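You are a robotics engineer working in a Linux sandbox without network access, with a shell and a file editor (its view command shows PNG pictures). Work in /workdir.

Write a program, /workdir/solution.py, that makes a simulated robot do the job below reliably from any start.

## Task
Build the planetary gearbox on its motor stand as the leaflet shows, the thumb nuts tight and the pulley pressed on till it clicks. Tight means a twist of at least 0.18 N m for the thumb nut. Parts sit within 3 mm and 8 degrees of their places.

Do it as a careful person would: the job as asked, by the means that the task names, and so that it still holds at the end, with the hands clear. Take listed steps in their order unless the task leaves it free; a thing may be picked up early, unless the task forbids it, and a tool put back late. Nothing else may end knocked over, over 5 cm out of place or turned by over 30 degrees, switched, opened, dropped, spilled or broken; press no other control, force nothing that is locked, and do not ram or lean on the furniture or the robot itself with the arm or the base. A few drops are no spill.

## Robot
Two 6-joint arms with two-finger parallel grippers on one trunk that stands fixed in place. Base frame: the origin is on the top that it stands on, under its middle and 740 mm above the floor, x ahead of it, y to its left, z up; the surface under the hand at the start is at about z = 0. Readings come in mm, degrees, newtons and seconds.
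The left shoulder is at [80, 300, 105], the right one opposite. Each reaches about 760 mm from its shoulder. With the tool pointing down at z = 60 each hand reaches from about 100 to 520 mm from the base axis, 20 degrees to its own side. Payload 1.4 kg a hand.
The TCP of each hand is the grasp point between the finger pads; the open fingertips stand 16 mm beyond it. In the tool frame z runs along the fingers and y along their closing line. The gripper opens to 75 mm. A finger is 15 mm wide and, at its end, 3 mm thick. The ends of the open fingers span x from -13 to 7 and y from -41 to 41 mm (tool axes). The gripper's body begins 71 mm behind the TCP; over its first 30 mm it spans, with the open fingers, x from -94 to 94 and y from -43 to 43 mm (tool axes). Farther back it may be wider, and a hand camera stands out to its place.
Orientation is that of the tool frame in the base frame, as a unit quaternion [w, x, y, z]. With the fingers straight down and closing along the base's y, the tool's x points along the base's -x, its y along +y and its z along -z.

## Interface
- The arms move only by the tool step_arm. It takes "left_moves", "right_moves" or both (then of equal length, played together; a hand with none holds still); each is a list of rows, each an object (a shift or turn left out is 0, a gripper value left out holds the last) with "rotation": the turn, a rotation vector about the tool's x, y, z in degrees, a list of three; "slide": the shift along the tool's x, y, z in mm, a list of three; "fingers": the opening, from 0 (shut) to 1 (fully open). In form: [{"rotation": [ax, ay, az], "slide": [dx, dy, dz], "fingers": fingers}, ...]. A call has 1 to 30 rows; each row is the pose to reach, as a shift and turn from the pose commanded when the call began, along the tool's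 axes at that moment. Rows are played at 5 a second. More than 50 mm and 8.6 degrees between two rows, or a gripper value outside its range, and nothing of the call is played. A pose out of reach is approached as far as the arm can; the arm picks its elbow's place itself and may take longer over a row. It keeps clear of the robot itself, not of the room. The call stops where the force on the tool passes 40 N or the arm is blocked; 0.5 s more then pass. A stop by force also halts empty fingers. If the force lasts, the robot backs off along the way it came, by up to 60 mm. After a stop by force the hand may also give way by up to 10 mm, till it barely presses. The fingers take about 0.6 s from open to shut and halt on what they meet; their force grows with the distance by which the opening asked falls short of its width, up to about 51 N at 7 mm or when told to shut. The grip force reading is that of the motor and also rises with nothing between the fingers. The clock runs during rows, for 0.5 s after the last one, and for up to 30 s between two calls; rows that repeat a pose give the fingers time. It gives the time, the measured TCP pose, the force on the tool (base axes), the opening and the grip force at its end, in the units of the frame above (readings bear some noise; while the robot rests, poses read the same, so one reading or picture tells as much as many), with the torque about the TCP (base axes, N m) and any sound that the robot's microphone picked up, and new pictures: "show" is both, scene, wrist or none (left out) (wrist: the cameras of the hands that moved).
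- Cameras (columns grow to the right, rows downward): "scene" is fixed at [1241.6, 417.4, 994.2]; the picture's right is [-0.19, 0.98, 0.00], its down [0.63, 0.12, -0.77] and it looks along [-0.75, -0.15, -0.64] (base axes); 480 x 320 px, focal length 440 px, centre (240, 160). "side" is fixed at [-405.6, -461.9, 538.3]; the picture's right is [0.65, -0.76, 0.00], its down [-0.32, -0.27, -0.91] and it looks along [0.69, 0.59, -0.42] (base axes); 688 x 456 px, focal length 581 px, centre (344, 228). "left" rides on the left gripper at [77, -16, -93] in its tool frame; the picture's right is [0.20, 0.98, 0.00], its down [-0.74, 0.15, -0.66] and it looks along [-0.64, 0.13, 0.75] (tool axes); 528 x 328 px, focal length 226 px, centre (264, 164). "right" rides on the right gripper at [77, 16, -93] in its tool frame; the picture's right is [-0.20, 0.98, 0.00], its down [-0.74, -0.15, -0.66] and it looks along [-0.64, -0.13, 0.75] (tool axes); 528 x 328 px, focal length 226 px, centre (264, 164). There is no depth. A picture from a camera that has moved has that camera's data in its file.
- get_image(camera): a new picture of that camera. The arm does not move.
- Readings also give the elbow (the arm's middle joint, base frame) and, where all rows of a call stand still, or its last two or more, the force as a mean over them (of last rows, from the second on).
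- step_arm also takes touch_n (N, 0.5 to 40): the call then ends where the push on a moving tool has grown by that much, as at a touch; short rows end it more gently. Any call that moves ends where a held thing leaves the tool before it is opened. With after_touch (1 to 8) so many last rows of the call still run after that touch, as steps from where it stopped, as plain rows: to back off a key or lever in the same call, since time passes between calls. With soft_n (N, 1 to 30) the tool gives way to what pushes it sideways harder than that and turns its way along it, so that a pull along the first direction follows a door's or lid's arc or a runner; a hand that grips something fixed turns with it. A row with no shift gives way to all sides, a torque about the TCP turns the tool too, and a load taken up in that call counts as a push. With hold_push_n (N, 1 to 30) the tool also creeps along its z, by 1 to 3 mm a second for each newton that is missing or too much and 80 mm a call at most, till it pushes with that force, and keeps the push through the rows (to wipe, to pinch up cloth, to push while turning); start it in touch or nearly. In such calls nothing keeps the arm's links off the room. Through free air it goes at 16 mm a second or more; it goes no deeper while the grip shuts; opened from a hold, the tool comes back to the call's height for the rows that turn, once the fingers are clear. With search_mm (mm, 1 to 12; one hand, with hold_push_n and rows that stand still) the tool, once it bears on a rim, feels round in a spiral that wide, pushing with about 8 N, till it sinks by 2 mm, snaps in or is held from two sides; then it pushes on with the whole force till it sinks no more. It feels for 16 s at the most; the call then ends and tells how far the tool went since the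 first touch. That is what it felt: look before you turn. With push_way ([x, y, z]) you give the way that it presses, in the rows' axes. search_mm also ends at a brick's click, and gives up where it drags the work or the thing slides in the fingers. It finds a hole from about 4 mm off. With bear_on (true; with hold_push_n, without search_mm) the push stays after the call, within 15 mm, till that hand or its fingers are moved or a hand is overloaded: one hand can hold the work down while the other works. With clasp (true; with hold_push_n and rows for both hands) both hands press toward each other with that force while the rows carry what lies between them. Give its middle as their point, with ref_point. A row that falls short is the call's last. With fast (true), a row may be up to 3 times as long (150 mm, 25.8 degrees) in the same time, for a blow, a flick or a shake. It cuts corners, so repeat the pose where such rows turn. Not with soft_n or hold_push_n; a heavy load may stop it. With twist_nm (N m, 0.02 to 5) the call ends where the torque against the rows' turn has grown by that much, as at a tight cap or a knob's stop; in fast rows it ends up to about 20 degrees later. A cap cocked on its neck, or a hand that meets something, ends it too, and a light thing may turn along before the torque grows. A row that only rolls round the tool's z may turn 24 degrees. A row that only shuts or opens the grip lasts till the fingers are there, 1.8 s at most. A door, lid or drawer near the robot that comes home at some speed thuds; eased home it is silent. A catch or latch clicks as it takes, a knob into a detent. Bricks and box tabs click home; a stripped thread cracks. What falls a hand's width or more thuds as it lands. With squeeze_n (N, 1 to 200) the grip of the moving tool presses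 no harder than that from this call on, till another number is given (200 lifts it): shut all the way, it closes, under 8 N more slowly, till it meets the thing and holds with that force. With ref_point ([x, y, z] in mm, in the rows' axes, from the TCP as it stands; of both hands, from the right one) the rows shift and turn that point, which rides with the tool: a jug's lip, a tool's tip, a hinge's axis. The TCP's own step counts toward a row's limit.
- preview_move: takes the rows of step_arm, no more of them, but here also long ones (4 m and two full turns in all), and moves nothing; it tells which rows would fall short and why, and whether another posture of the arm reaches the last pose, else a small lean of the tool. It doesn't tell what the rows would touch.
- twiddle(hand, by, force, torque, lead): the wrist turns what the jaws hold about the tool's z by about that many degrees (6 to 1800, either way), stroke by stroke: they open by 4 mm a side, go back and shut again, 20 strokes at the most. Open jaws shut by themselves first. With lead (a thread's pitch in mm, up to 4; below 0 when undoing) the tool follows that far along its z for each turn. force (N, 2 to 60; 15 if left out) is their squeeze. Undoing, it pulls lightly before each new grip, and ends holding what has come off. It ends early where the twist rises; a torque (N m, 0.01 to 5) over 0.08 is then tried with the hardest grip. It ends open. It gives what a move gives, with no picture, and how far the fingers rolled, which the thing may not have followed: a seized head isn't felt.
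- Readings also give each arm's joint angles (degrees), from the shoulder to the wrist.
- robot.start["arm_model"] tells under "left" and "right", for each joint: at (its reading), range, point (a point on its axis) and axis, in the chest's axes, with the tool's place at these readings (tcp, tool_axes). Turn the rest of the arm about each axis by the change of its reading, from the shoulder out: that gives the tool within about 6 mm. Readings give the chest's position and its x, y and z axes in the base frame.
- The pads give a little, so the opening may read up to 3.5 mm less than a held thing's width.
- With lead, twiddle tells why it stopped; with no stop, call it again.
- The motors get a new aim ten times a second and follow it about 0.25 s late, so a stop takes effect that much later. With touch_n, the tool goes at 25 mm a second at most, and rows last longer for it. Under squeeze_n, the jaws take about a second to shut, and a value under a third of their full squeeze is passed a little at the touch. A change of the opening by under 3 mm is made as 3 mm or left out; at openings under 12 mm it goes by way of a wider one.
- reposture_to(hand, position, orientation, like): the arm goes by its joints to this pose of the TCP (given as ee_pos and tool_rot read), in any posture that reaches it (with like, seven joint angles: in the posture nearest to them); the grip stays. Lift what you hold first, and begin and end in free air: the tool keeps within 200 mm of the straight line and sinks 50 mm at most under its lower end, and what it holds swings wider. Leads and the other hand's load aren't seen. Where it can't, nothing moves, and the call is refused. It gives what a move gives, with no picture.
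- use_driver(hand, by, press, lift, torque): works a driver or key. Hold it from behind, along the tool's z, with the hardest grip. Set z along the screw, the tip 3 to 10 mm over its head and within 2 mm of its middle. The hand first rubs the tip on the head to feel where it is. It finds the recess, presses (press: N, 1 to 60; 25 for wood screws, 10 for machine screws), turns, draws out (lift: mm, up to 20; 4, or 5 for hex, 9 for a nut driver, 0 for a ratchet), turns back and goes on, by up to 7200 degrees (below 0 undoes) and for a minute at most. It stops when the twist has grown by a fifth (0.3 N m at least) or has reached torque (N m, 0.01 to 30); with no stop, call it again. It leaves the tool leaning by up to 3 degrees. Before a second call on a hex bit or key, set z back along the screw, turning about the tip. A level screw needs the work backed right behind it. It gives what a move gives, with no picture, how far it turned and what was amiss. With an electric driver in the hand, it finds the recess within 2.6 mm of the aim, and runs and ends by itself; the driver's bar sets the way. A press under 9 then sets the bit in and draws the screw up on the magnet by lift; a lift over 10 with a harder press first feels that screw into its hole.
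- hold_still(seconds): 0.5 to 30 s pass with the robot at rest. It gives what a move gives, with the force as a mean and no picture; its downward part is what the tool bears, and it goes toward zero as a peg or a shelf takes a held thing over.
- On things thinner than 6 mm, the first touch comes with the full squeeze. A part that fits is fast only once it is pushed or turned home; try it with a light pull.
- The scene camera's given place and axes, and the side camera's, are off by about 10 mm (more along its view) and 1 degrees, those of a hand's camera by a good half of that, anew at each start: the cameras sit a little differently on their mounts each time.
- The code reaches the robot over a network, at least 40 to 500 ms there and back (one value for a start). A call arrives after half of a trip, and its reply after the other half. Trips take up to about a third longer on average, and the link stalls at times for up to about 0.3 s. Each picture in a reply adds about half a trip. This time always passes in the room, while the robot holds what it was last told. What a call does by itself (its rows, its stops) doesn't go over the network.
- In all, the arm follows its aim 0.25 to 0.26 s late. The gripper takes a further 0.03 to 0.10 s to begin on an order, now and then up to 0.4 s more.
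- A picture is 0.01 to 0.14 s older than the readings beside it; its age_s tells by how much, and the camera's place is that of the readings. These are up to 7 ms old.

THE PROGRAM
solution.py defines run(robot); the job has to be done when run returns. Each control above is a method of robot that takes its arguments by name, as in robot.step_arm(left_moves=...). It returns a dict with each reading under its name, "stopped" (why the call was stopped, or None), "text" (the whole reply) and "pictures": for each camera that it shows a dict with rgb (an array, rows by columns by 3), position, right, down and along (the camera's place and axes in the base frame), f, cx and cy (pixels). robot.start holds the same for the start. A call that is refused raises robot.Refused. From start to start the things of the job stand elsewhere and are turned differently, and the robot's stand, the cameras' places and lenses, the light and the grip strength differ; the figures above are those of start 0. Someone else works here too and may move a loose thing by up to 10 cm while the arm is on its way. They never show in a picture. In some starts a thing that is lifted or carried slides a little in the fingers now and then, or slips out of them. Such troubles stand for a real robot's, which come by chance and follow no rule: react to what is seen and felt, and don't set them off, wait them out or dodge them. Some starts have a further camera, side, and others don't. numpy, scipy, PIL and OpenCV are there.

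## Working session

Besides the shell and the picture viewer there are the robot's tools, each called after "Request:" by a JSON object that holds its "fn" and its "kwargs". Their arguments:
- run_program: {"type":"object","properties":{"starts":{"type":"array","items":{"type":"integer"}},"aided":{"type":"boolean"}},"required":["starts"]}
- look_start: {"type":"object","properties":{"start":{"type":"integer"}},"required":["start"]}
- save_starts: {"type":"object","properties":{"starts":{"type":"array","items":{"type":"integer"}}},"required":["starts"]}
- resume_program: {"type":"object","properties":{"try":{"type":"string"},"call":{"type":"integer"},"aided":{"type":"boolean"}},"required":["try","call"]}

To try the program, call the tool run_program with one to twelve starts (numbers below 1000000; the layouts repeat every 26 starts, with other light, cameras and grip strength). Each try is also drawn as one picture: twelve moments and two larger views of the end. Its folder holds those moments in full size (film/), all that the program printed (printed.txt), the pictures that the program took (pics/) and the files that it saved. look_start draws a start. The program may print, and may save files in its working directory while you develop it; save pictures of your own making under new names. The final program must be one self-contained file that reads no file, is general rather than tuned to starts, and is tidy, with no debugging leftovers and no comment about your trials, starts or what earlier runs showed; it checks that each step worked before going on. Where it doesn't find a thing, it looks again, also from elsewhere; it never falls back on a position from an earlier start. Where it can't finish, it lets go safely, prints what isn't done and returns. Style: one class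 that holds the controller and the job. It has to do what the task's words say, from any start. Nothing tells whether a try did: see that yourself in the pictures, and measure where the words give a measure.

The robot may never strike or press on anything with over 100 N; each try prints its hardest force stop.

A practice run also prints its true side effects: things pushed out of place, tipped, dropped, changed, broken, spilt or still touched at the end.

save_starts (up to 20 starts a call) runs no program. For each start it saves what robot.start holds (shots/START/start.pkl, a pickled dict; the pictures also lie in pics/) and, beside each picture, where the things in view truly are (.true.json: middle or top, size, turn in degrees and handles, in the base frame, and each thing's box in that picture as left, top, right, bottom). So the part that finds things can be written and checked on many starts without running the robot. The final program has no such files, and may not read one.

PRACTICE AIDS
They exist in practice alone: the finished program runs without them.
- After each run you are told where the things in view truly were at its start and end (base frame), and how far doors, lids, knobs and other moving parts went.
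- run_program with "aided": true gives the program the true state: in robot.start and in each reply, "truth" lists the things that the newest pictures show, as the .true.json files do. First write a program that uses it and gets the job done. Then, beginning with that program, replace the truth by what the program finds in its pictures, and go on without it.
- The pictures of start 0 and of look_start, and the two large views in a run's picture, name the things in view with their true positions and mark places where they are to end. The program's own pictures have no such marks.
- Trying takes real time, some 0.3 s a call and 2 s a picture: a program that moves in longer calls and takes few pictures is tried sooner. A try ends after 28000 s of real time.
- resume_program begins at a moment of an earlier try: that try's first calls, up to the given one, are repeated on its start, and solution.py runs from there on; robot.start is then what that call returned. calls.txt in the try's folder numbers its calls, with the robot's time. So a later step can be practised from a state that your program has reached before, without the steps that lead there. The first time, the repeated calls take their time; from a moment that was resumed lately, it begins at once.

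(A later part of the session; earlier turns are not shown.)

```bash
cd /workdir; cat src/g_move.py src/h_find.py
```

```text
    # -- the arms' commands

    @staticmethod
    def read_pose(reply, side):
        w, x, y, z = reply[side + '_tool_rot']
        return pose(np.r_[reply[side + '_ee_pos'], Rotation.from_quat([x, y, z, w]).as_rotvec()])

    def set_reading(self, arm, read, near):
        """Takes a new reading; the more the arm has moved and stretched, the less its last errors tell."""
        before = self.tool(arm, arm.q)
        arm.read, arm.q = read, solve_joints(arm, read, near, arm.low - 12, arm.high + 5, rounds=4)[0]
        after = self.tool(arm, arm.q)
        moved = gap(before, after)
        stretched = np.ptp([max(length(T[:2, 3] - arm.foot[:2, 3]), 450) for T in (before, after)]) / 200
        self.covariance[arm.zeros.span, arm.zeros.span] += stretched * np.diag(np.radians(SAG) ** 2)
        kept = np.exp(-(length(moved[:3]) + 0.3) / 120 - length(moved[3:]) / 0.6)
        self.covariance[arm.span] *= kept
        self.covariance[:, arm.span] *= kept
        self.loosen(arm, *np.sqrt(1 - kept ** 2) * np.array([0.6, 0.6, 0.5, 0.22, 0.22, 0.22]))
        arm.T = pose(kept * gap(np.eye(4), arm.T))

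    def note(self, reply):
        self.reply = reply
        for arm in self.arms:
            self.set_reading(arm, self.read_pose(reply, arm.side), np.array(reply[arm.side + '_joint angles'])[JOINTS])
            arm.width = reply[arm.side + '_width']

    def aimed(self, arm):
        """The joint angles that the arm was last told."""
        return solve_joints(arm, arm.command, arm.q, arm.low - 12, arm.high + 5, rounds=8)[0]

    def play(self, arm, path, opening=None, **options):
        """Plays joint angles, one to a row, with one opening or one for each; tells whether they all ran."""
        poses = chain(arm, np.clip(path, arm.low + 0.4, arm.high - 0.4))[:, 5] @ arm.home
        poses, sources = within_row_limits(arm.command, poses, 3 if options.get('fast') else 1)
        self.active = arm
        for first in range(0, len(poses), 30):
            rows = [dict(slide=step[:3].tolist(), rotation=np.degrees(step[3:]).tolist())
                    for step in gap(arm.command, poses[first:first + 30])]
            if opening is not None:
                shares = np.clip(np.broadcast_to(opening, len(path)) / FULL_OPENING, 0, 1)
                rows = [dict(row, fingers=float(shares[i])) for row, i in zip(rows, sources[first:])]
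            self.note(self.robot.step_arm(**{arm.side + '_moves': rows}, **options))
            self.heard += str(self.reply.get('heard') or '')
            arm.command = poses[first:first + 30][-1]
            if self.reply['stopped'] or any('out of reach' in key for key in self.reply):
                arm.command = arm.read
                return False
        return True

    def fingers(self, arm, opening, **options):
        self.play(arm, self.aimed(arm)[None], opening, **options)

    def jiggle(self, arm, q):
        """Joint swings as large as the joints' friction, so directed that the fingertips stay put."""
        J = joint_twists(arm, self.links(arm, q), apply(self.tool(arm, q), TIP[None])[0])
        swings = np.array(list(itertools.product((1, -1), repeat=6))) * FRICTION
        return swings[length(swings @ J.T * (1, 1, 0.5, 50, 50, 30)).argmin()]

    def glide(self, arm, goal, speed=3., calm=12, shake=2.4, free=True, opening=None, strict=True):
        """Goes straight to a tool pose, at speed mm a row, jiggling the joints so that friction doesn't hold them.

        The jiggle fades over calm rows. In free air, what is left of the error is the command's own.
        """
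        start = self.aimed(arm)
        T = self.tool(arm, start)
        step = gap(T, goal)
        count = int(np.clip(np.ceil(max(length(step[:3]), 120 * length(step[3:])) / speed), 1, 30 - calm))
        goals = T @ pose(np.linspace(0, 1, count + 1)[1:, None] * step)
        path, miss = self.joints(arm, goals, start)
        if miss.max() > 2 and strict:
            raise RuntimeError('a short straight move is out of reach')
        if miss.max() > 2:
            path = self.joints(arm, goals, start, firmness=20.)[0]
        path = np.vstack([path, np.repeat(path[-1:], calm, 0)])
        swing = np.r_[0.5, np.ones(count - 1), np.linspace(1, 0.3, calm - 1), 0] * (-1) ** np.arange(len(path))
        if not self.play(arm, path + shake * swing[:, None] * self.jiggle(arm, start), opening):
            raise RuntimeError('the arm was stopped: %s' % self.reply['stopped'])
        if free and calm >= 8:
            left = gap(arm.command, arm.read)
            arm.command = arm.command @ pose(left * (0.4 if length(left[:3]) < 1.5 else min(0.8, 5 / length(left[:3]))))

    def pushing(self, arm, point):
        """What to add to the joints' commands to push a point straight down with 1 N, and how far the arm gives."""
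        levers = joint_twists(arm, self.links(arm, arm.q), point)[2]
        return np.degrees(-levers / STIFFNESS), levers @ (levers / STIFFNESS)

    def raise_by(self, arm, height, speed=4.):
        self.glide(arm, place(z=height) @ self.where(arm), speed, calm=1, strict=False)

    def get_clear(self, arm):
        """Raises the hand as far as it takes for it and its load to stand free."""
        lifts = np.arange(5, 90, 10)
        qs = self.joints(arm, place(z=lifts) @ self.where(arm), arm.q, firmness=20.)[0]
        self.raise_by(arm, lifts[(np.minimum(self.room(arm, qs, arm.width)[0], 12) - lifts / 100).argmax()])

    # -- room to move

    def arm_spheres(self, arm, q):
        """Spheres round the upper arm (4), the forearm (4), the wrist (2), the gripper and the camera."""
        links, p = self.links(arm, q), arm.pivots
        parts = [(1, np.linspace(p[1], p[2], 5)[1:]), (2, np.linspace(p[2], p[3], 5)[1:]), (3, p[4:5]), (4, p[5:])]
        hand = np.vstack([GRIPPER, [*arm.mount[:3, 3], 21]])
        centres = [apply(links[..., link, :, :], points) for link, points in parts]
        centres.append(apply(self.tool(arm, q), hand[:, :3]))
        return np.concatenate(centres, -2), np.r_[[42] * 10, hand[:, 3]]

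    def other(self, arm):
        return self.arms[arm is self.arms[0]]

    def fixed_spheres(self, arm, berth=0., alone=False):
        """What of the robot stands still while this arm moves, with a berth round it; alone, as if it had made way."""
        other = self.other(arm)
        own, far = (np.array([[*a.foot[:2, 3], z, r] for z, r in ((20, 42), (50, 42), (100, 52))]) for a in (arm, other))
        if alone:
            rest = np.array([[*other.foot[:2, 3], z, 70] for z in range(150, 400, 50)])
        else:
            tips = finger_spheres(round(other.width))[::6]
            rest = np.vstack([np.column_stack(self.arm_spheres(other, other.q)),
                              np.c_[apply(self.where(other), tips[:, :3]), tips[:, 3] + 5]])
        return np.vstack([own, MAST + (0, 0, 0, berth / 3), np.vstack([far, rest]) + (0, 0, 0, berth)])

    def leeway(self, arm, qs, opening, alone):
        """For each posture, how far the hand is from where the robot would stop it for nearing itself."""
        other = self.other(arm)
        centres, radii = hand_hull(arm, qs, opening)
        rods = arm_hull(arm, qs) + arm_hull(other, other.q)[:3 if alone else 4]
        rods += [(rod[:3], rod[3:6], rod[6]) for rod in MAST_HULL]
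        return np.min([from_rod(centres, *rod) - radii for rod in rods], (0, 2))

    def room(self, arm, qs, opening, skip=None, alone=False):
        """For each posture, the arm's clearance (up to 25 mm) and how far it stands out over the mat's edge."""
        centres, radii = self.arm_spheres(arm, qs)
        hand = finger_spheres(round(opening))
        if arm.load and arm.load is not skip:
            held = apply(arm.load.T, arm.load.shape.sparse)
            hand = np.vstack([hand, np.c_[held, np.full(len(held), 0.5)]])
        upper = centres[:, :4]
        centres = np.concatenate([centres[:, 5:], apply(self.tool(arm, qs), hand[:, :3])], 1)
        radii = np.r_[radii[5:], hand[:, 3]]
        clear = np.minimum(((centres[..., 2] - radii) * np.where(radii < 5, 2, 1)).min(1), 25)
        above = np.clip(centres[..., 2] - radii - OVERHEAD, 0, 60)
        overhang = np.maximum((self.off_mat[cell_of(centres)] + radii + BRIM - above).max(1), 0)
        fixed = self.fixed_spheres(arm, 24, alone)
        some = np.r_[:len(GRIPPER) + 6, len(GRIPPER) + 6:len(radii):5]
        apart = length(centres[:, some, None] - fixed[:, :3]) - fixed[:, 3] - radii[some, None]
        clear = np.minimum(clear, apart.min((1, 2)))
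        apart = length(centres[:, some[5:], None] - upper[:, None]) - 32 - radii[some[5:], None]
        clear = np.minimum(clear, np.minimum(apart.min((1, 2)), self.leeway(arm, qs, opening, alone) - 5))
        for part in self.parts:
            if part is not skip and part.parent not in self.arms:
                local, shape = apply(inv(self.where(part)), centres), part.shape
                near = length(local - np.clip(local, shape.low, shape.high)) - radii < clear[:, None]
                row, column = np.nonzero(near)
                distances = shape.tree.query(local[near], distance_upper_bound=70)[0] - radii[column]
                np.minimum.at(clear, row, distances)
        return clear, overhang

    def first_guess(self, arm, goals):
        wrist = apply(goals, np.array([[-44., 0, -200]]))[..., 0, :2] - arm.foot[:2, 3]
        heading = np.degrees(np.arctan2(wrist[..., 1], wrist[..., 0]))
        roll = wrap(np.degrees(np.arctan2(-goals[..., 0, 1], goals[..., 1, 1])) - heading, 360)
        q = np.zeros(heading.shape + (6,)) + (0, 20, 85, 65, 90, 0)
        q[..., 0], q[..., 5] = heading * np.sign(arm.axes[0, 2]), roll * np.sign(arm.axes[5, 2])
        return q

    def rate(self, arm, goals, lifts, opening, skip=None, least=0.3):
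        """How awkward it is to go down to each tool pose from the lifts above it, and the joint angles on top."""
        costs, q = np.zeros(len(goals)), self.first_guess(arm, goals)
        stretch = length(goals[:, :2, 3] - arm.foot[:2, 3]) / 450
        costs[stretch > 1.7] = np.inf
        for lift in lifts:
            i = np.nonzero(np.isfinite(costs))[0]
            if len(i):
                q[i], miss = self.joints(arm, place(z=lift) @ goals[i], q[i], margin=2.5)
                costs[i[miss > 0.5]] = np.inf
                i = i[miss <= 0.5]
            if len(i):
                clear, overhang = self.room(arm, q[i], opening, skip, alone=True)
                to_limit = np.minimum(q[i] - arm.low, arm.high - q[i])
                cost = (np.maximum(1 - to_limit / (10, 10, 25, 8, 25, 20), 0) ** 2).sum(1) * 3
                cost += np.maximum(7 - clear, 0) ** 2 / 4 + (overhang / 25) ** 2 + ((q[i, 4] - 90) / 40) ** 2
                costs[i] = np.where(clear < least, np.inf, np.maximum(costs[i], cost))
        return costs + stretch ** 4, q

    def way_points(self, arm, q):
        """Postures above and beside this one, some drawn in towards the arm's foot."""
        T = self.tool(arm, q)
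        x, y = unit(arm.foot[:2, 3] - T[:2, 3])
        shifts = [(0, 0, 20), (0, 0, 45), (0, 0, 80), (0, 0, 120), (0, 0, 165), (70, 0, 50), (70, 0, 150), (160, 0, 100),
                  (-50, 0, 60), (90, 0, 8), (20, 70, 12), (20, -70, 12)] @ np.array([[x, y, 0], [-y, x, 0], [0, 0, 1]])
        above = self.joints(arm, place(*shifts.T) @ T, q, margin=3, firmness=25., rounds=12)[0]
        swung = [(q[0] + turn, *rest) for turn in (-22, 22) for rest in (above[1, 1:], DRAWN_IN)]
        points = np.vstack([above, swung, *[(q[0], *rest) for rest in (DRAWN_IN, REARED, (0, 75, 72, 90, 0))]])
        return np.clip(points, arm.low + 3, arm.high - 3)

    def steps_between(self, arm, a, b, shift, turn):
        """Joint angles from a (left out) to b, at most so many mm and degrees apart."""
        poses = chain(arm, np.linspace(a, b, 9))[:, 5] @ arm.home
        steps = gap(poses[:-1], poses[1:])
        count = 8 * max(length(steps[:, :3]).max() / shift, np.degrees(length(steps[:, 3:])).max() / turn)
        return np.linspace(a, b, int(np.ceil(max(count, np.abs(a - b).max() / turn / 1.5, 1))) + 1)[1:]

    def route(self, arm, start, goal, opening):
        """The corners of a short way in joint space that keeps clear of everything."""
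        points = np.vstack([start, goal, self.way_points(arm, start), self.way_points(arm, goal)])
        tips = apply(self.tool(arm, points), TIP[None])[:, 0]
        costs = length(tips[:, None] - tips) / 3 + length(points[:, None] - points) + 10
        tight, jutting = self.room(arm, points[:2], opening)
        checked = np.zeros(costs.shape, bool)
        while True:
            before = dijkstra(costs, indices=0, return_predecessors=True)[1]
            if before[1] < 0:
                raise RuntimeError('no clear way was found for the %s arm' % arm.side)
            corners = [1]
            while corners[0]:
                corners.insert(0, before[corners[0]])
            legs = [(a, b) for a, b in zip(corners, corners[1:]) if not checked[a, b]]
            if not legs:
                return points[corners]
            for a, b in legs:
                qs = self.steps_between(arm, points[a], points[b], 10, 4)
                clear, overhang = self.room(arm, qs, opening)
                from_ends = length(apply(self.tool(arm, qs), TIP[None]) - tips[:2])
                wanted = np.minimum((tight + 0.15 * from_ends).min(1) - 1, 16)
                lack = np.maximum(wanted - clear, 0)
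                beyond = np.maximum(overhang - np.maximum(jutting - 0.15 * from_ends, 0).max(1), 0)
                extra = 15 * lack.max() + 2 * lack.sum() + 8 * beyond.max() + 0.4 * beyond.sum()
                blocked = (clear < min(tight.min() - 1, 2)).any()
                costs[a, b] = costs[b, a] = 0 if blocked else costs[a, b] + extra
                checked[a, b] = checked[b, a] = True

    def travel(self, arm, goal, opening=None):
        """Goes to joint angles by a clear way, easing round its corners."""
        if opening is not None and abs(opening - arm.width) > 3:
            corners = self.route(arm, self.aimed(arm), goal, max(opening, arm.width))
        else:
            corners = self.route(arm, self.aimed(arm), goal, arm.width)
        path = []
        for a, b in zip(corners, corners[1:]):
            leg = self.steps_between(arm, a, b, 40, 7.8)
            path += [(2 * a + leg[0]) / 3, *(leg[:-1] + (leg[0] - a) / 3), (2 * b + np.vstack([a, leg])[-2]) / 3, b]
        if not self.play(arm, np.array(path + [goal]), opening):
            raise RuntimeError('the arm was stopped: %s' % self.reply['stopped'])

    def go(self, arm, goal, near=None, opening=None, **options):
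        """Goes to a tool pose and settles there."""
        step = gap(self.where(arm), goal)
        if length(step[:3]) > 25 or length(step[3:]) > 0.15:
            q, miss = self.joints(arm, goal, self.first_guess(arm, goal) if near is None else near)
            if miss > 2:
                raise RuntimeError('a place is out of reach')
            self.make_way(arm, q)
            self.travel(arm, q, opening)
        self.glide(arm, goal, opening=opening, **options)

    def make_way(self, arm, goal):
        """Rears the other arm up and turns it away, unless it is well clear of this one's goal."""
        other = self.other(arm)
        qs = np.array([other.q] + [(heading, *REARED) for heading in np.arange(-135, 136, 15)])
        centres, radii = self.arm_spheres(other, qs)
        needed, sizes = self.arm_spheres(arm, np.linspace(arm.q, goal, 5))
        apart = (length(centres[:, None, :, None] - needed[:, None]) - radii[:, None] - sizes).min((1, 2, 3))
        clear, overhang = self.room(other, qs, other.width)
        costs = overhang + 10 * np.maximum(20 - clear, 0) + np.maximum(110 - apart, 0) + 0.1 * np.abs(qs - other.q).max(1)
        costs[0] += 50 * (np.abs(other.q[1:] - REARED).max() > 8) - 10
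        if costs.argmin():
            self.travel(other, qs[costs.argmin()])
    # -- finding the parts

    def wake(self):
        """Lifts both hands, finds how each camera sits on its hand and takes a first look."""
        for arm in self.arms:
            first = make_view(self.robot.start['pictures'][arm.side])
            shots, q, first.read, first.q = [(first, arm.width)], arm.q, arm.read, arm.q
            lifted = self.joints(arm, place(x=-10, z=50) @ self.where(arm), q, margin=3, firmness=25.)[0]
            for goal, opening in (lifted, 42), (np.r_[q[0], DRAWN_IN], 14):
                self.play(arm, np.vstack([self.steps_between(arm, self.aimed(arm), goal, 20, 5), [goal] * 4]), opening)
                shots.append((self.picture(arm), arm.width))
            arm.mount = find_mount(shots, arm.told)
            arm.shots = shots
        for arm in self.arms:
            for view, arm.width in arm.shots:
                self.set_reading(arm, view.read, view.q)
                self.look(arm, view)
            arm.sight = view
            del arm.shots

    @staticmethod
    def lookouts():
        """Postures from which the camera overlooks the mat, near the arm's foot and farther out."""
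        postures = [(*DRAWN_IN[:4], roll) for roll in (-80, 0, 80)]
        postures += [(5, 88, 76, 90, 0), (32, 60, 62, 90, 0), (55, 35, 52, 90, 0)]
        return np.array([[heading, *posture] for heading in np.arange(-140, 141, 20) for posture in postures], float)

    def look_elsewhere(self, wanted_scale, near=None):
        """Looks from where most of the mat shows more sharply than so far; False where nothing is left."""
        cells, searched = GRID[::3, ::3].reshape(-1, 3), self.searched[::3, ::3].ravel()
        reach = np.min([length(cells - arm.foot[:3, 3]) for arm in self.arms], 0)
        worth = np.where(self.sharpness > 0.2, self.off_mat < 0, 0.3)[::3, ::3].ravel() * np.clip((800 - reach) / 200, 0, 1)
        if near is not None:
            worth = worth * (1 + 8 * np.exp(-(length(cells - near) / 150) ** 2))
        options = []
        for arm in self.arms:
            qs = self.lookouts()
            qs = qs[[(arm.side, *q) not in self.spent for q in qs]]
            clear, overhang = self.room(arm, np.vstack([qs, arm.q]), arm.width if arm.load else 14)
            qs = qs[(clear[:-1] > 15) & (overhang[:-1] < max(12, overhang[-1] - 15))]
            seen = apply(inv(self.tool(arm, qs) @ arm.mount), cells)
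            scale = np.minimum(arm.sight.focal / length(seen), wanted_scale) * in_sight(arm.sight, seen)[0]
            gains = (np.maximum(scale ** 3 - searched ** 3, 0) * worth).sum(1) / wanted_scale ** 3
            options += [(gain / (1 + np.abs(q - arm.q).max() / 150), arm, q) for gain, q in zip(gains, qs)]
        gain, arm, q = max(options, key=lambda option: option[0], default=(0, None, None))
        if gain < 3:
            return False
        self.spent.add((arm.side, *q))
        self.make_way(arm, q)
        self.travel(arm, q, None if arm.load else 14)
        self.look(arm)
        return True

    def look_for(self, name, found, near=None):
        """Looks round, first near a spot and then ever more closely, till found() holds."""
        for again, scale in enumerate((0.6, 0.6, 0.8)):
            if not found() and (again or near is not None):
                self.searched[:], self.spent = 0, set()
            while not found() and self.look_elsewhere(scale, near):
                pass
        if not found():
            raise LookupError('no %s was found' % name)

    def survey(self):
        for _ in range(24):
            complete = all(len(self.loose(kind)) >= shape.count for kind, shape in self.shapes.items())
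            if (complete and len(self.spent) >= 6) or not self.look_elsewhere(0.6):
                break
        self.look_for('motor stand', lambda: self.stand)
        self.built = [self.stand]
```

```bash
cd /workdir; cat src/i_hand.py
```

```text
    # -- taking a part

    def weigh_seat(self, seat):
        """Notes for each arm and grip how much more awkward than the best it is to seat the part held so or alike."""
        costs = {}
        for arm, hold in itertools.product(self.arms, self.holds[seat.kind]):
            goals = self.where(seat.parent) @ seat.T @ hold.T
            least = np.full(len(goals), np.inf)
            np.minimum.at(least, hold.alike, self.rate(arm, goals, seat.lifts, hold.width + 3)[0])
            costs[arm.side, hold.width] = least[hold.alike] + (hold.tilt / 12) ** 2 + hold.cost
        best = min(costs, key=lambda key: costs[key].min())
        if not np.isfinite(costs[best].min()):
            raise RuntimeError('the seat of the %s is out of reach' % seat.kind)
        seat.costs = {key: cost - costs[best].min() for key, cost in costs.items()}
        seat.builder = self.arms[best[0] == 'right']

    def plan_grip(self, part, seat, arms, at=None):
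        """The best arm and grip for a part; direct tells whether it can be seated without being set down."""
        plans = []
        for arm, hold in itertools.product(arms, self.holds[part.kind]):
            goals = (self.where(part) if at is None else at) @ hold.T
            costs, qs = self.rate(arm, goals, (0, hold.depth + 20), hold.opening, part, seat.least)
            onward = seat.costs[arm.side, hold.width]
            costs += np.minimum(onward, seat.detour) + hold.cost + (hold.tilt / 30) ** 2
            costs += np.abs(qs - arm.q).max(1) / 100
            for failed in seat.failed_grips:
                costs += 6 * np.exp(-length(gap(failed, goals) / (30, 30, 10, 0.5, 0.5, 0.5)) ** 2)
            i = costs.argmin()
            plans.append(Record(cost=costs[i], arm=arm, part=part, hold=hold, T=hold.T[i], q=qs[i],
                                direct=onward[i] <= seat.detour))
        return min(plans, key=lambda plan: plan.cost)

    def confirm(self, arm, part, seat):
        """Measures the part that the hand is about to take; one that is gone is looked for round its last place."""
        spot = self.where(part)[:3, 3]
        if part not in self.look(arm):
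            seat.near = spot
            if part in self.loose() and part.misses:
                self.forget(part)
            part.misses += 1
            raise RuntimeError('the %s is not where it was seen' % part.kind)

    def draw_nearer(self, part, seat):
        """Drags a part that lies too far off for any grip towards an arm, under the shut fingers, leant flat."""
        above, options = part.shape.height + 15, []
        for arm in self.arms:
            outward = place(yaw=np.degrees(np.arctan2(*gap(arm.foot, part.T)[1::-1])))
            for short, tilt, roll in itertools.product((0, 0.3, 0.6), (42, 48, 54, 60), (-90, 90)):
                reach = outward @ place(-short * part.shape.radius, 0, 4) @ leant(tilt) @ place(yaw=roll) @ place(*-TIP)
                cost, q = self.rate(arm, place(*part.T[:2, 3]) @ reach[None], (0, above), 0, part)
                options.append((cost[0] + 10 * short + tilt / 4, arm, reach, q[0]))
        cost, arm, reach, q = min(options, key=lambda option: option[0])
        if not np.isfinite(cost):
            return self.look_elsewhere(1., part.T[:3, 3])
        for _ in range(2):
            self.go(arm, place(*part.T[:2, 3], above) @ reach, q, 0, calm=6, strict=False)
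            self.confirm(arm, part, seat)
        start, spots = place(*part.T[:2, 3]) @ reach, self.free_spots(part)[0]
        shifts = spots - part.T[:3, 3]
        order = (length(shifts) + 3 * np.maximum(length(spots - arm.foot[:3, 3]) - HANDY, 0)).argsort()[:12]
        paths = self.joints(arm, place(*shifts[order].T[..., None] * np.linspace(0, 1, 25)) @ start, q)[0]
        best = np.argmax([min(self.room(arm, path, 0, part)[0].min(), 2) for path in paths])
        self.glide(arm, start, calm=2, free=False, strict=False)
        self.play(arm, paths[best] + 3 * self.pushing(arm, part.T[:3, 3])[0])
        self.play(arm, np.array([arm.q] * 2))
        seat.near = spots[order[best]]
        self.forget(part)
        self.raise_by(arm, above + 15)

    def approach(self, plan, seat):
        """Brings the open hand just over the part, looking on the way; gives the plan as it then stands."""
        arm, part = plan.arm, plan.part
        for _ in range(4):
            if not np.isfinite(plan.cost):
                if min(length(gap(a.foot, self.where(part))[:2]) for a in self.arms) > HANDY:
                    self.draw_nearer(part, seat)
                else:
                    seat.least = max(seat.least - 1.5, -4)
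                    self.look_elsewhere(1., self.where(part)[:3, 3])
                raise RuntimeError('the %s was out of reach' % part.kind)
            before = self.where(part)
            self.go(arm, place(z=plan.hold.depth + 20) @ before @ plan.T, plan.q, plan.hold.opening, calm=2, speed=5)
            self.confirm(arm, part, seat)
            moved = gap(before, self.where(part))
            goal = self.where(part) @ plan.T
            cost = self.rate(arm, goal[None], (0, plan.hold.depth), plan.hold.opening, part, seat.least)[0]
            if length(moved[:3]) < 8 and length(moved[3:]) < 0.1 and np.isfinite(cost):
                break
            plan = self.plan_grip(part, seat, [arm])
        else:
            raise RuntimeError('the %s does not keep its place' % part.kind)
        for calm in 8, 12, 16, 20:
            self.go(arm, place(z=plan.hold.depth + 5) @ self.where(part) @ plan.T, plan.q, plan.hold.opening, calm=calm)
            self.confirm(arm, part, seat)
            miss = gap(place(z=plan.hold.depth + 5) @ self.where(part) @ plan.T, self.where(arm))
            if calm > 8: self.trace('settle', miss)
            if length(miss[:3] * (1, 1, 0.6)) < 2 + calm / 8 and length(miss[3:]) < 0.05:
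                return plan
        raise RuntimeError('the hand does not settle over the %s' % part.kind)

    def shut_on(self, plan):
        """Goes down round the part and shuts the fingers on it."""
        arm, part = plan.arm, plan.part
        goal = self.where(part) @ plan.T
        for allowed in 1.5, 2, 2.5:
            self.glide(arm, goal, calm=10)
            if allowed > 1.5: self.trace('down', gap(goal, self.where(arm)))
            if self.where(arm)[2, 3] - goal[2, 3] < allowed:
                break
        else:
            raise RuntimeError('the fingers did not get down round the %s' % part.kind)
        self.fingers(arm, 0, squeeze_n=FULL_SQUEEZE)
        if not -4.5 < arm.width - plan.hold.width < 2:
            raise RuntimeError('the fingers did not take the %s as planned' % part.kind)

    def grasp(self, plan):
        """Grips the part, measures how it lies in the fingers and lifts it."""
        arm, part = plan.arm, plan.part
        self.shut_on(plan)
        self.loosen(part, 1, 1, 0.1, 0.3, 0.3, 3)
        self.anchor(part, arm)
        arm.load, arm.grip_width = part, arm.width
        self.look(arm)
        slides = adjoint(inv(part.T) @ place(*PINCH))
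        part.slack = slides @ np.diag(spread(2, 0.3, 2, 1, 4, 1)) @ slides.T
        self.raise_by(arm, plan.hold.depth + 18, speed=5)

    @staticmethod
    def slipped(arm):
        return arm.load and arm.width < arm.grip_width - 5

    def watch(self, arm):
        """Measures the held part and what lies beyond it."""
        if self.slipped(arm):
            raise RuntimeError('the %s slipped out of the fingers' % arm.load.kind)
        return self.look(arm)

    def let_go(self, arm, parent):
        """Eases off, opens the fingers and draws them up clear of the part."""
        part = arm.load
        depth = part.shape.height - (inv(part.T) @ place(*TIP))[2, 3]
        self.play(arm, np.array([arm.q] * 2))
        opening = next((arm.width + more for more in (14, 11, 8)
                        if self.room(arm, arm.q[None], arm.width + more, part)[0] > 1.5), arm.width + 5.5)
        self.anchor(part, parent)
        arm.load, part.slack = None, IN_SEAT if parent else ON_MAT
        self.fingers(arm, opening)
        self.raise_by(arm, depth + 14, speed=3)

    def free_spots(self, part):
        """Places on the mat with room round them for the part and the fingers."""
        cells = GRID[::3, ::3].reshape(-1, 3)
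        room = -self.off_mat[cell_of(cells)] - part.shape.radius
        for other in self.loose():
            room = np.minimum(room, length(cells - other.T[:3, 3]) - other.shape.radius - part.shape.radius)
        for spot, radius in [(arm.foot[:3, 3], 130) for arm in self.arms] + [(np.zeros(3), 80)]:
            room = np.minimum(room, length(cells - spot) - radius - part.shape.radius)
        usable = (room > 12) & self.mat[cell_of(cells)] & (self.sharpness[cell_of(cells)] > 0.4)
        return cells[usable], room[usable]

    def set_aside(self, arm, seat):
        """Puts the held part down where it can be taken anew with a better grip, or by the other arm."""
        part, builder = arm.load, seat.builder
        spots, room = self.free_spots(part)
        costs = sum(((length(spots - a.foot[:3, 3]) - 280) / 100) ** 2 for a in (arm, builder, builder))
        costs += (np.maximum(45 - room, 0) / 10) ** 2
        options = []
        for i in costs.argsort()[:60]:
            places = place(*spots[i], np.arange(0, 360, 15))
            rates, qs = self.rate(arm, places @ inv(part.T), (0, 30), arm.width + 10, part)
            if np.isfinite(rates.min()):
                at = places[rates.argmin()]
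                again = self.plan_grip(part, seat, [builder], at)
                options.append((rates.min() + again.cost + 5 * (not again.direct), at, qs[rates.argmin()]))
            if len(options) > 5:
                break
        if not options:
            raise RuntimeError('there is no room to put the %s down' % part.kind)
        _, at, q = min(options, key=lambda option: option[0])
        self.go(arm, place(z=30) @ at @ inv(part.T), q, calm=6)
        self.watch(arm)
        self.glide(arm, place(z=-2) @ at @ inv(part.T), calm=8, free=False)
        self.let_go(arm, None)
        self.lay_flat(part)
        self.look(arm)

    def lay_flat(self, part):
        part.T = place(*part.T[:2, 3], yaw=yaw_of(part.T))
        self.reset(part, spread(8, 8, 0.05, 0.05, 0.05, 4))

    def fetch(self, seat):
        """Takes a part for the seat into a hand that can seat it; gives that arm."""
        self.weigh_seat(seat)
        while True:
            if seat.part not in self.parts:
                self.look_for(seat.kind, lambda: len(self.loose(seat.kind)) > seat.spares, seat.near)
            parts = [seat.part] if seat.part in self.parts else self.loose(seat.kind)
            plan = min((self.plan_grip(part, seat, self.arms) for part in parts), key=lambda p: p.cost)
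            seat.failed_grips.append(self.where(plan.part) @ plan.T)
            plan = self.approach(plan, seat)
            self.grasp(plan)
            seat.failed_grips.pop()
            seat.part = plan.part
            if plan.direct:
                return plan.arm
            self.set_aside(plan.arm, seat)
            seat.detour *= 2
            if seat.detour > 200:
                raise RuntimeError('no grip lets the %s be seated' % seat.kind)

    # -- seating a part

    def misfit(self, part, seat):
        """How far a part is from its seat, in the seat's axes."""
        return gap(self.where(seat.parent) @ seat.T, self.where(part))

    def over(self, arm, seat, lift):
        """The tool pose that holds the part so high over its seat."""
        return self.where(seat.parent) @ seat.T @ place(z=lift) @ inv(arm.load.T)

    def bring(self, arm, seat):
        """Carries the held part over its seat, turned in the handiest of the ways that fit."""
        part = arm.load
        turned = seat.T @ place(yaw=np.arange(0, 360, part.shape.period or 15))
        costs, qs = self.rate(arm, self.where(seat.parent) @ turned @ inv(part.T), seat.lifts,
                              arm.width + 3, part, least=-3)
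        best = (costs + np.abs(qs - arm.q).max(1) / 200).argmin()
        if not np.isfinite(costs[best]):
            raise RuntimeError('the %s cannot be seated as it is held' % part.kind)
        seat.T = turned[best]
        self.go(arm, self.over(arm, seat, seat.entry + HOVER), qs[best], calm=3)
        if not any(seen in self.built for seen in self.watch(arm)):
            self.stand.misses = 1
            self.look_for('motor stand', lambda: not self.stand.misses, self.stand.T[:3, 3])
            raise RuntimeError('the motor stand was not where it had been seen')

    def line_up(self, arm, seat):
        for attempt in range(5):
            self.glide(arm, self.over(arm, seat, seat.entry + 3), calm=14)
            seen, miss = self.watch(arm), self.misfit(arm.load, seat)
            self.trace('line up', miss)
            if miss[2] > seat.entry + 13:
                raise RuntimeError('something is in the way of the %s' % seat.kind)
            if arm.load in seen and length(miss[:2]) < 0.5 + 0.25 * attempt and length(miss[3:]) < 0.015 + 0.005 * attempt:
                return
        if length(miss[:2]) > 3.5:
            raise RuntimeError('the %s cannot be lined up' % seat.kind)

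    def wriggle(self, arm, seat, centre, radius, twist):
        """Lets the part bear lightly on what it caught on while it spirals out and turns to and fro."""
        phase = np.linspace(0, 1, 30)
        fade = np.minimum(1, 5 * (1 - phase))
        x, y = (centre + polar(radius * np.minimum(0.2 + phase, fade), 1190 * phase + self.random.uniform(0, 360))).T
        turns = twist * np.minimum(4 * phase, fade) * np.sin(4 * np.pi * phase)
        height = self.misfit(arm.load, seat)[2] - 0.5
        path = self.joints(arm, self.where(seat.parent) @ seat.T @ place(x, y, height, turns) @ inv(arm.load.T), arm.q)[0]
        push, give = self.pushing(arm, self.where(arm.load)[:3, 3])
        path += np.outer(4 * np.minimum(1, 8 * phase), push / give)
        self.play(arm, path + np.outer(1.8 * fade * (-1) ** np.arange(30), self.jiggle(arm, arm.q)))

    def work_loose(self, arm, seat, wanted):
        """Wriggles the caught part, ever wider and centred anew, till it drops; tells whether it did."""
        caught, centre = self.misfit(arm.load, seat)[2], np.zeros(2)
        for radius, twist in (2.2, 3), (2.2, 6), (3.2, 9):
            self.wriggle(arm, seat, centre, radius, twist * min(1, 20 / arm.load.shape.radius))
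            miss = self.misfit(arm.load, seat)
            self.trace('wriggle', miss)
            if miss[2] < max(caught - 2.5, wanted):
                return True
            centre -= 0.6 * miss[:2]
        return False

    def sink(self, arm, seat):
        """Lowers the lined-up part in short stages, working it past what it catches on."""
        lowest = seat.release - 3
        self.loosen(self.stand, 0.3, 0.3, 0, 0, 0, 0.3)
        for _ in range(20):
            lift = max(min(self.misfit(arm.load, seat)[2] - 8, seat.entry - 5), lowest)
            wanted = max(lift + 3.5, seat.release + 1.8)
            self.glide(arm, self.over(arm, seat, lift), speed=1.5, calm=6, free=False)
            self.trace('sink %.1f' % lift, self.misfit(arm.load, seat))
            caught = self.misfit(arm.load, seat)[2] > wanted
            if caught and not self.work_loose(arm, seat, wanted):
                return
            if lift == lowest and self.misfit(arm.load, seat)[2] < wanted:
                return

    def press(self, arm, goal):
        """Pushes ever harder straight down towards a tool pose, and eases off; tells whether something clicked."""
        self.heard, clicked = '', False
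        q = self.joints(arm, goal, arm.q)[0]
        self.play(arm, np.linspace(self.aimed(arm), q, int(length(gap(arm.command, goal)[:3]) / 4) + 2)[1:])
        for forces in (5, 10, 15, 19), (23, 27), (31, 34), (37, 37), (40, 40):
            ran = self.play(arm, q + np.outer(forces, self.pushing(arm, (self.where(arm) @ place(*PINCH))[:3, 3])[0]))
            self.trace('press %s %s' % (self.reply[arm.side + '_ft_force'], arm.read[:3, 3].round(1)))
            clicked = 'click' in self.heard or 'snap' in self.heard
            if clicked or not ran or self.reply[arm.side + '_ft_force'][2] > 35:
                break
        self.play(arm, np.array([(self.aimed(arm) + arm.q) / 2, arm.q]))
        return clicked

    def set_gears(self, arm, seat):
        """Turns the first stage back, by the plate that caps it, where meshing the ring has turned it."""
        carrier = seat.parent
        turned = wrap(yaw_of(carrier.T) - LEAFLET[0][4], carrier.shape.period)
        if abs(turned) > 4:
            carrier.T = carrier.T @ place(yaw=-turned)
            self.glide(arm, self.over(arm, seat, 0), speed=1.5, calm=8, free=False)
            self.loosen(carrier, 0, 0, 0, 0, 0, 3)
            self.watch(arm)

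    def insert(self, arm, seat):
        """Puts the held part into its seat and lets go of it."""
        part = arm.load
        self.bring(arm, seat)
        for _ in range(3):
            self.line_up(arm, seat)
            self.sink(arm, seat)
            if seat.kind == 'pulley' and self.misfit(part, seat)[2] < seat.release + SEATED:
                seat.clicked = self.press(arm, self.over(arm, seat, 0))
            self.watch(arm)
            self.trace('seen', self.misfit(part, seat))
            if self.misfit(part, seat)[2] < seat.release + SEATED or seat.clicked:
                break
            if seat.kind == 'sun' and self.misfit(part, seat)[2] > seat.entry - 5:
                self.anchor(part, arm, 30)  # its hexagonal bore may lie a tooth farther round than it seemed
                self.raise_by(arm, 10)
                self.bring(arm, seat)
        else:
            raise RuntimeError('the %s does not go into its seat' % part.kind)
        seat.placed = True
        if seat.kind == 'geared plate':
            self.set_gears(arm, seat)
        self.let_go(arm, seat.parent)
        if seat.kind == 'bearing':
            part.T = seat.T @ place(z=12)
            self.reset(part, spread(0.4, 0.4, 5, 0.7, 0.7, 0.01))
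        self.loosen(part, 0.3, 0.3, 0.7, 0.7, 0.7, 2)
        self.look(arm)
        self.trace('free', self.misfit(part, seat))

    def push_home(self, seat):
        """Presses a part on the output shaft down with a fingertip on either side of the shaft."""
        part, opening = seat.part, 22.
        self.anchor(part, seat.parent, yaw_of(seat.T) - yaw_of(part.T))
        grips = np.array([place(z=part.shape.height, yaw=turn) @ leant(tilt) @ place(-np.clip(tilt, -5, 5), 0, -TIP[2])
                          for turn in range(0, 360, 15) for tilt in TILTS])
        options = []
        for arm in self.arms:
            costs, qs = self.rate(arm, self.where(part) @ grips, (2, 20), opening, part)
            costs += (tilt_of(grips @ DOWN) / 12) ** 2 + np.abs(qs - arm.q).max(1) / 100
            options.append((costs.min(), arm, grips[costs.argmin()], qs[costs.argmin()]))
        cost, arm, grip, q = min(options, key=lambda option: option[0])
        if not np.isfinite(cost):
            raise RuntimeError('the %s cannot be pressed home' % part.kind)
        for lift in 20, 4:
            self.go(arm, place(z=lift) @ self.where(part) @ grip, q, opening)
            self.look(arm)
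        seat.clicked = self.press(arm, self.where(seat.parent) @ seat.T @ grip)
        height = gap(self.where(seat.parent) @ seat.T @ grip, self.where(arm))[2]
        self.raise_by(arm, 26)
        part.T = seat.T @ place(z=max(-height, 0))
        self.reset(part, spread(0.4, 0.4, 2, 0.7, 0.7, 0.01))
        self.look(arm)
        self.trace('pushed', self.misfit(part, seat))
```

```bash
cd /workdir; cat src/j_nut.py src/k_run.py src/z_tail.py
```

```text
    # -- screwing a nut down

    def plan_strokes(self, seat):
        """The arm and grip that give the longest clockwise stroke round a nut on its stud."""
        hold, axis, plans = self.holds['nut'][0], self.where(seat.parent) @ seat.T, []
        for arm, tilt in itertools.product(self.arms, np.unique(hold.tilt)):
            grips = place(z=1, yaw=-5. * np.arange(72)) @ hold.T[hold.tilt == tilt][0]
            costs, qs = self.rate(arm, axis @ grips, (0, seat.release), hold.opening, seat.part)
            blocked = np.nonzero(np.tile(np.isinf(costs), 2))[0]
            i = np.diff(blocked).argmax()
            free = np.arange(blocked[i] + 2, blocked[i + 1] - 1) % 72
            if len(free) > 12 and np.isfinite(self.rate(arm, axis @ grips[free[[len(free) // 2]]], (28,), hold.opening)[0]):
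                span = 5. * (len(free) - 1)
                plans.append(Record(arm=arm, seat=seat, grip=grips[free[0]], span=span, angle=span / 2, qs=qs[free],
                                    tilt=tilt, opening=hold.opening, drift=np.zeros((2, 3))))
        if not plans:
            raise RuntimeError('no hand has room to turn the nut')
        return max(plans, key=lambda plan: plan.span - 2 * abs(plan.tilt - 10) + 20 * (plan.arm is self.active))

    def round_nut(self, plan, angles):
        """The tool's poses at the nut, so many degrees into the stroke."""
        seat = plan.seat
        return self.where(seat.parent) @ seat.T @ place(z=seat.release, yaw=-angles) @ plan.grip

    def stroke(self, plan, end):
        """Joint angles for a quick turn round the nut that make up for friction and for what earlier ones missed by."""
        start, plan.angle = plan.angle, end
        count = int(abs(end - start) / 24) + 2
        angles = start + (end - start) * np.clip((np.arange(1, count + 1) - 0.5) / (count - 1), 0, 1)
        drift = np.c_[1 - angles / plan.span, angles / plan.span] @ plan.drift
        path = self.joints(plan.arm, place(*-drift.T) @ self.round_nut(plan, angles),
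                           plan.qs[np.round(angles / 5).astype(int)])[0]
        return path + FRICTION * np.tanh(np.gradient(path, axis=0) / 0.15)

    def check_stroke(self, plan):
        """Looks at the nut from between the open fingers and notes how far the hand has drifted off it."""
        arm, nut, share = plan.arm, plan.seat.part, plan.angle / plan.span
        self.look(arm)
        miss = ((self.where(arm) - self.round_nut(plan, plan.angle)) @ inv(plan.grip)[:, 3])[:3]
        self.trace('stroke %d %s' % (plan.angle, miss.round(1)))
        if nut.misses > 3 or length(miss[:2]) > 6:
            raise RuntimeError('the nut is not seen between the fingers')
        plan.drift += np.outer((1 - share, share), np.clip(0.6 * miss, -3, 3))

    def spin(self, plan, degrees, squeeze):
        """Turns the open hand back, then the nut on by one quick stroke with a light grip."""
        arm, seat = plan.arm, plan.seat
        self.play(arm, self.stroke(plan, 0), plan.opening, fast=True)
        self.check_stroke(plan)
        path = self.stroke(plan, min(degrees, plan.span))
        path = np.vstack([self.aimed(arm), path, path[-1], path[-1]])
        openings = [self.holds['nut'][0].width - 2.5] * (len(path) - 1) + [plan.opening]
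        ran = self.play(arm, path, openings, fast=True, squeeze_n=squeeze)
        seat.release = max(seat.release - PITCH * (plan.angle - 5) / 360, 0)
        seat.part.T = seat.T @ place(z=seat.release)
        self.reset(seat.part, spread(0.3, 0.3, 0.7, 0.3, 0.3, 0.01))
        self.loosen(self.stand, 0.7, 0.7, 0, 0, 0, 0.7)
        if not ran:
            raise RuntimeError('the stroke round the nut was stopped: %s' % self.reply['stopped'])
        self.check_stroke(plan)

    def run_down(self, plan):
        """Spins the nut down; the last strokes grip so gently that they slip rather than drag the stand round."""
        while plan.seat.release > 0.2:
            self.spin(plan, 360 * (plan.seat.release - 0.1) / PITCH, FULL_SQUEEZE)
        for _ in range(1 + (plan.span < 150)):
            self.spin(plan, 150, 9)

    def tighten(self, plan):
        """Grips hard, leans on the nut so that the stand stays put, and turns it in steps; gives the twist felt."""
        arm = plan.arm
        self.play(arm, self.stroke(plan, plan.span / 2 - 27), plan.opening, fast=True)
        self.glide(arm, self.round_nut(plan, plan.angle), speed=12, calm=8)
        self.fingers(arm, 0, squeeze_n=FULL_SQUEEZE)
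        axis, start = self.where(plan.seat.parent) @ plan.seat.T, self.where(arm)
        push = 16 * self.pushing(arm, axis[:3, 3])[0]
        path = self.joints(arm, axis @ place(yaw=-6. * np.arange(10)) @ inv(axis) @ start, arm.q)[0] + push
        frictions = np.abs(np.diff(path, axis=0)) / 6 @ (np.radians(FRICTION) * STIFFNESS / 1000)
        self.play(arm, np.array([arm.q + push / 2, path[0]]))
        twists = [0.]
        for q, friction in zip(path[1:], frictions):
            ran = self.play(arm, q[None])
            twists.append(self.reply[arm.side + '_moment'][2] - friction)
            if not ran or np.mean(twists[-2:]) > 1.35 * TIGHT or (len(twists) > 5 and max(twists) < TIGHT / 3):
                break
        self.trace('twists %s friction %s' % (np.round(twists, 2).tolist(), frictions.round(2)))
        self.play(arm, np.array([(self.aimed(arm) + arm.q) / 2, arm.q, arm.q]), [0, 0, plan.opening])
        plan.angle -= yaw_of(self.where(arm) @ inv(start))
        self.loosen(self.stand, 1, 1, 0, 0, 0, 3)
        self.look(arm)
        return np.convolve(twists, (0.5, 0.5)).max()

    def screw(self, seat):
        """Runs the nut down its stud and tightens it."""
        plan = self.plan_strokes(seat)
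        arm = plan.arm
        self.trace('strokes %s tilt %d span %d' % (arm.side, plan.tilt, plan.span))
        goal = self.round_nut(plan, plan.angle)
        self.go(arm, place(z=28 - seat.release) @ goal, plan.qs[len(plan.qs) // 2], plan.opening)
        self.look(arm)
        self.glide(arm, self.round_nut(plan, plan.angle))
        for _ in range(4):
            self.run_down(plan)
            if self.tighten(plan) > 1.1 * TIGHT:
                return self.raise_by(arm, 28)
        raise RuntimeError('the nut does not get tight')

    def square_up(self):
        """Turns the gearbox back by the cover's boss where the work on the nuts has dragged it round."""
        cover = self.built[14]
        seat = self.make_seat('cover', self.stand, cover.T, 5.)
        for _ in range(3):
            turned = wrap(yaw_of(self.stand.T) - self.heading, 120)
            if abs(turned) < 14:
                return
            self.weigh_seat(seat)
            plan = self.approach(self.plan_grip(cover, seat, self.arms), seat)
            arm, before = plan.arm, self.stand.T
            self.shut_on(plan)
            turns = place(yaw=-np.linspace(0, np.clip(turned, -20, 20), 12))
            start = self.where(arm)
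            self.play(arm, self.joints(arm, before @ turns @ inv(before) @ start, arm.q)[0])
            self.stand.T = before @ place(yaw=yaw_of(self.where(arm) @ inv(start)))
            self.loosen(self.stand, 2, 2, 0, 0, 0, 3)
            self.play(arm, np.array([arm.q] * 3), [0, 0, plan.hold.opening])
            self.raise_by(arm, 30)
            self.look(arm)

    # -- the whole job

    @staticmethod
    def make_seat(kind, parent, T, entry):
        """A part's place on another, with what the attempts at filling it have learnt."""
        release = RELEASE.get(kind, 0.)
        return Record(kind=kind, parent=parent, T=T, entry=entry, release=release,
                      lifts=(release * (kind != 'pulley'), entry + HOVER), detour=8., least=0.3,
                      failed_grips=[], spares=0, part=None, near=None, placed=False, clicked=False)

    def next_seat(self):
        kind, base, at, height, turn, entry = LEAFLET[len(self.built) - 1]
        parent = self.built[base]
        if kind in ('planet', 'carrier'):
            turn += wrap(yaw_of(self.stand.T) - yaw_of(self.where(parent)), self.shapes[kind].period)
        return self.make_seat(kind, parent, place(*at, height, turn), entry)

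    def install(self, seat):
        """One attempt at a step of the leaflet, going on from where the last one ended."""
        if not seat.placed:
            self.insert(next((arm for arm in self.arms if arm.load), None) or self.fetch(seat), seat)
        if seat.kind == 'nut' and self.misfit(seat.part, seat)[2] < seat.release + SEATED + 1:
            self.screw(seat)
        elif seat.kind == 'bearing' and self.misfit(seat.part, seat)[2] > 1.2:
            self.push_home(seat)
        elif seat.kind == 'pulley' and not seat.clicked:
            self.push_home(seat)
            if not seat.clicked:
                raise RuntimeError('the pulley has not clicked')
        miss = self.misfit(seat.part, seat)
        if length(miss[:2]) > 4 or not -4 < miss[2] < SEATED or length(miss[3:5]) > 0.08:
            seat.placed = seat.clicked or (seat.kind in RELEASE and length(miss[:2]) < 4 and miss[2] < seat.entry - 3)
            raise RuntimeError('the %s does not sit in its place' % seat.kind)
        self.assume(seat.parent, seat.part, seat.T, 0.2, 0.2, 0.6, 0.2, 0.2, 90)
        self.built.append(seat.part)

    def trace_fall(self, arm, seat):
        """Looks whether a part that slipped out fell onto its seat; else it will be looked for under the hand."""
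        part, arm.load = arm.load, None
        seat.near = self.where(part)[:3, 3]
        over_seat = length(self.misfit(part, seat)[:2]) < 12
        part.T, part.parent, part.slack = seat.T @ place(z=seat.release), seat.parent, IN_SEAT
        self.fingers(arm, min(arm.grip_width + 8, FULL_OPENING))
        self.get_clear(arm)
        for lift in (seat.release, seat.entry) * int(over_seat):
            part.T = seat.T @ place(z=lift)
            self.reset(part, spread(1, 1, 2.5, 2, 2, 4))
            if part in self.look(arm) and part.score > 0.42:
                seat.placed = self.misfit(part, seat)[2] < seat.release + SEATED
                return
        self.forget(part)
        seat.spares = len(self.loose(part.kind))

    def recover(self, seat, regrip):
        """Gets the hands clear of whatever they met and takes stock; regrip puts a held part down."""
        for arm in self.arms:
            if self.slipped(arm):
                self.trace_fall(arm, seat)
        arm = self.active
        if not arm.load:
            self.fingers(arm, min(arm.width + 12, FULL_OPENING))
        self.get_clear(arm)
        self.look(arm)
        for arm in self.arms:
            if arm.load and regrip:
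                self.set_aside(arm, seat)

    def attempt(self, name, action):
        try:
            action()
            return True
        except self.troubles as trouble:
            print('%s: %s.' % (name, trouble))
            return False

    def persist(self, name, action, attempts):
        """Does an action, recovering and trying anew while it fails; tells whether it was done."""
        for count in range(attempts):
            if self.attempt(name, action):
                return True
            self.attempt(name, lambda: self.recover(self.seat, regrip=count % 2 == 1))
        return False

    def next_step(self):
        """Does the leaflet's next step; tells whether it worked."""
        self.seat = self.next_seat()
        if self.seat.kind == 'sun':
            self.heading = yaw_of(self.stand.T)
        if self.seat.kind == 'bearing':
            self.persist('Squaring the stand', self.square_up, 2)
        return self.persist('Step %d (%s)' % (len(self.built), self.seat.kind), lambda: self.install(self.seat), 8)

    def withdraw(self):
        """Leaves both hands empty and reared up."""
        for arm in self.arms:
            if arm.load:
                self.set_aside(arm, self.seat)
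        for arm in self.arms:
            self.travel(arm, np.r_[arm.q[0], REARED])

    def run(self):
        try:
            going = self.attempt('Setting out', self.wake) and self.persist('Finding the parts', self.survey, 3)
            while going and len(self.built) <= len(LEAFLET):
                going = self.next_step()
        except LookupError as loss:
            print('Giving up: %s.' % loss)
        if not self.persist('Drawing back', self.withdraw, 3):
            print('Not done: the hands are not drawn back.')
        missing = [step[0] for step in LEAFLET[max(len(self.built) - 1, 0):]]
        print('Not done: %s.' % ', '.join(missing) if missing else 'The gearbox is built.')

def run(robot):
    Job(robot).run()
```

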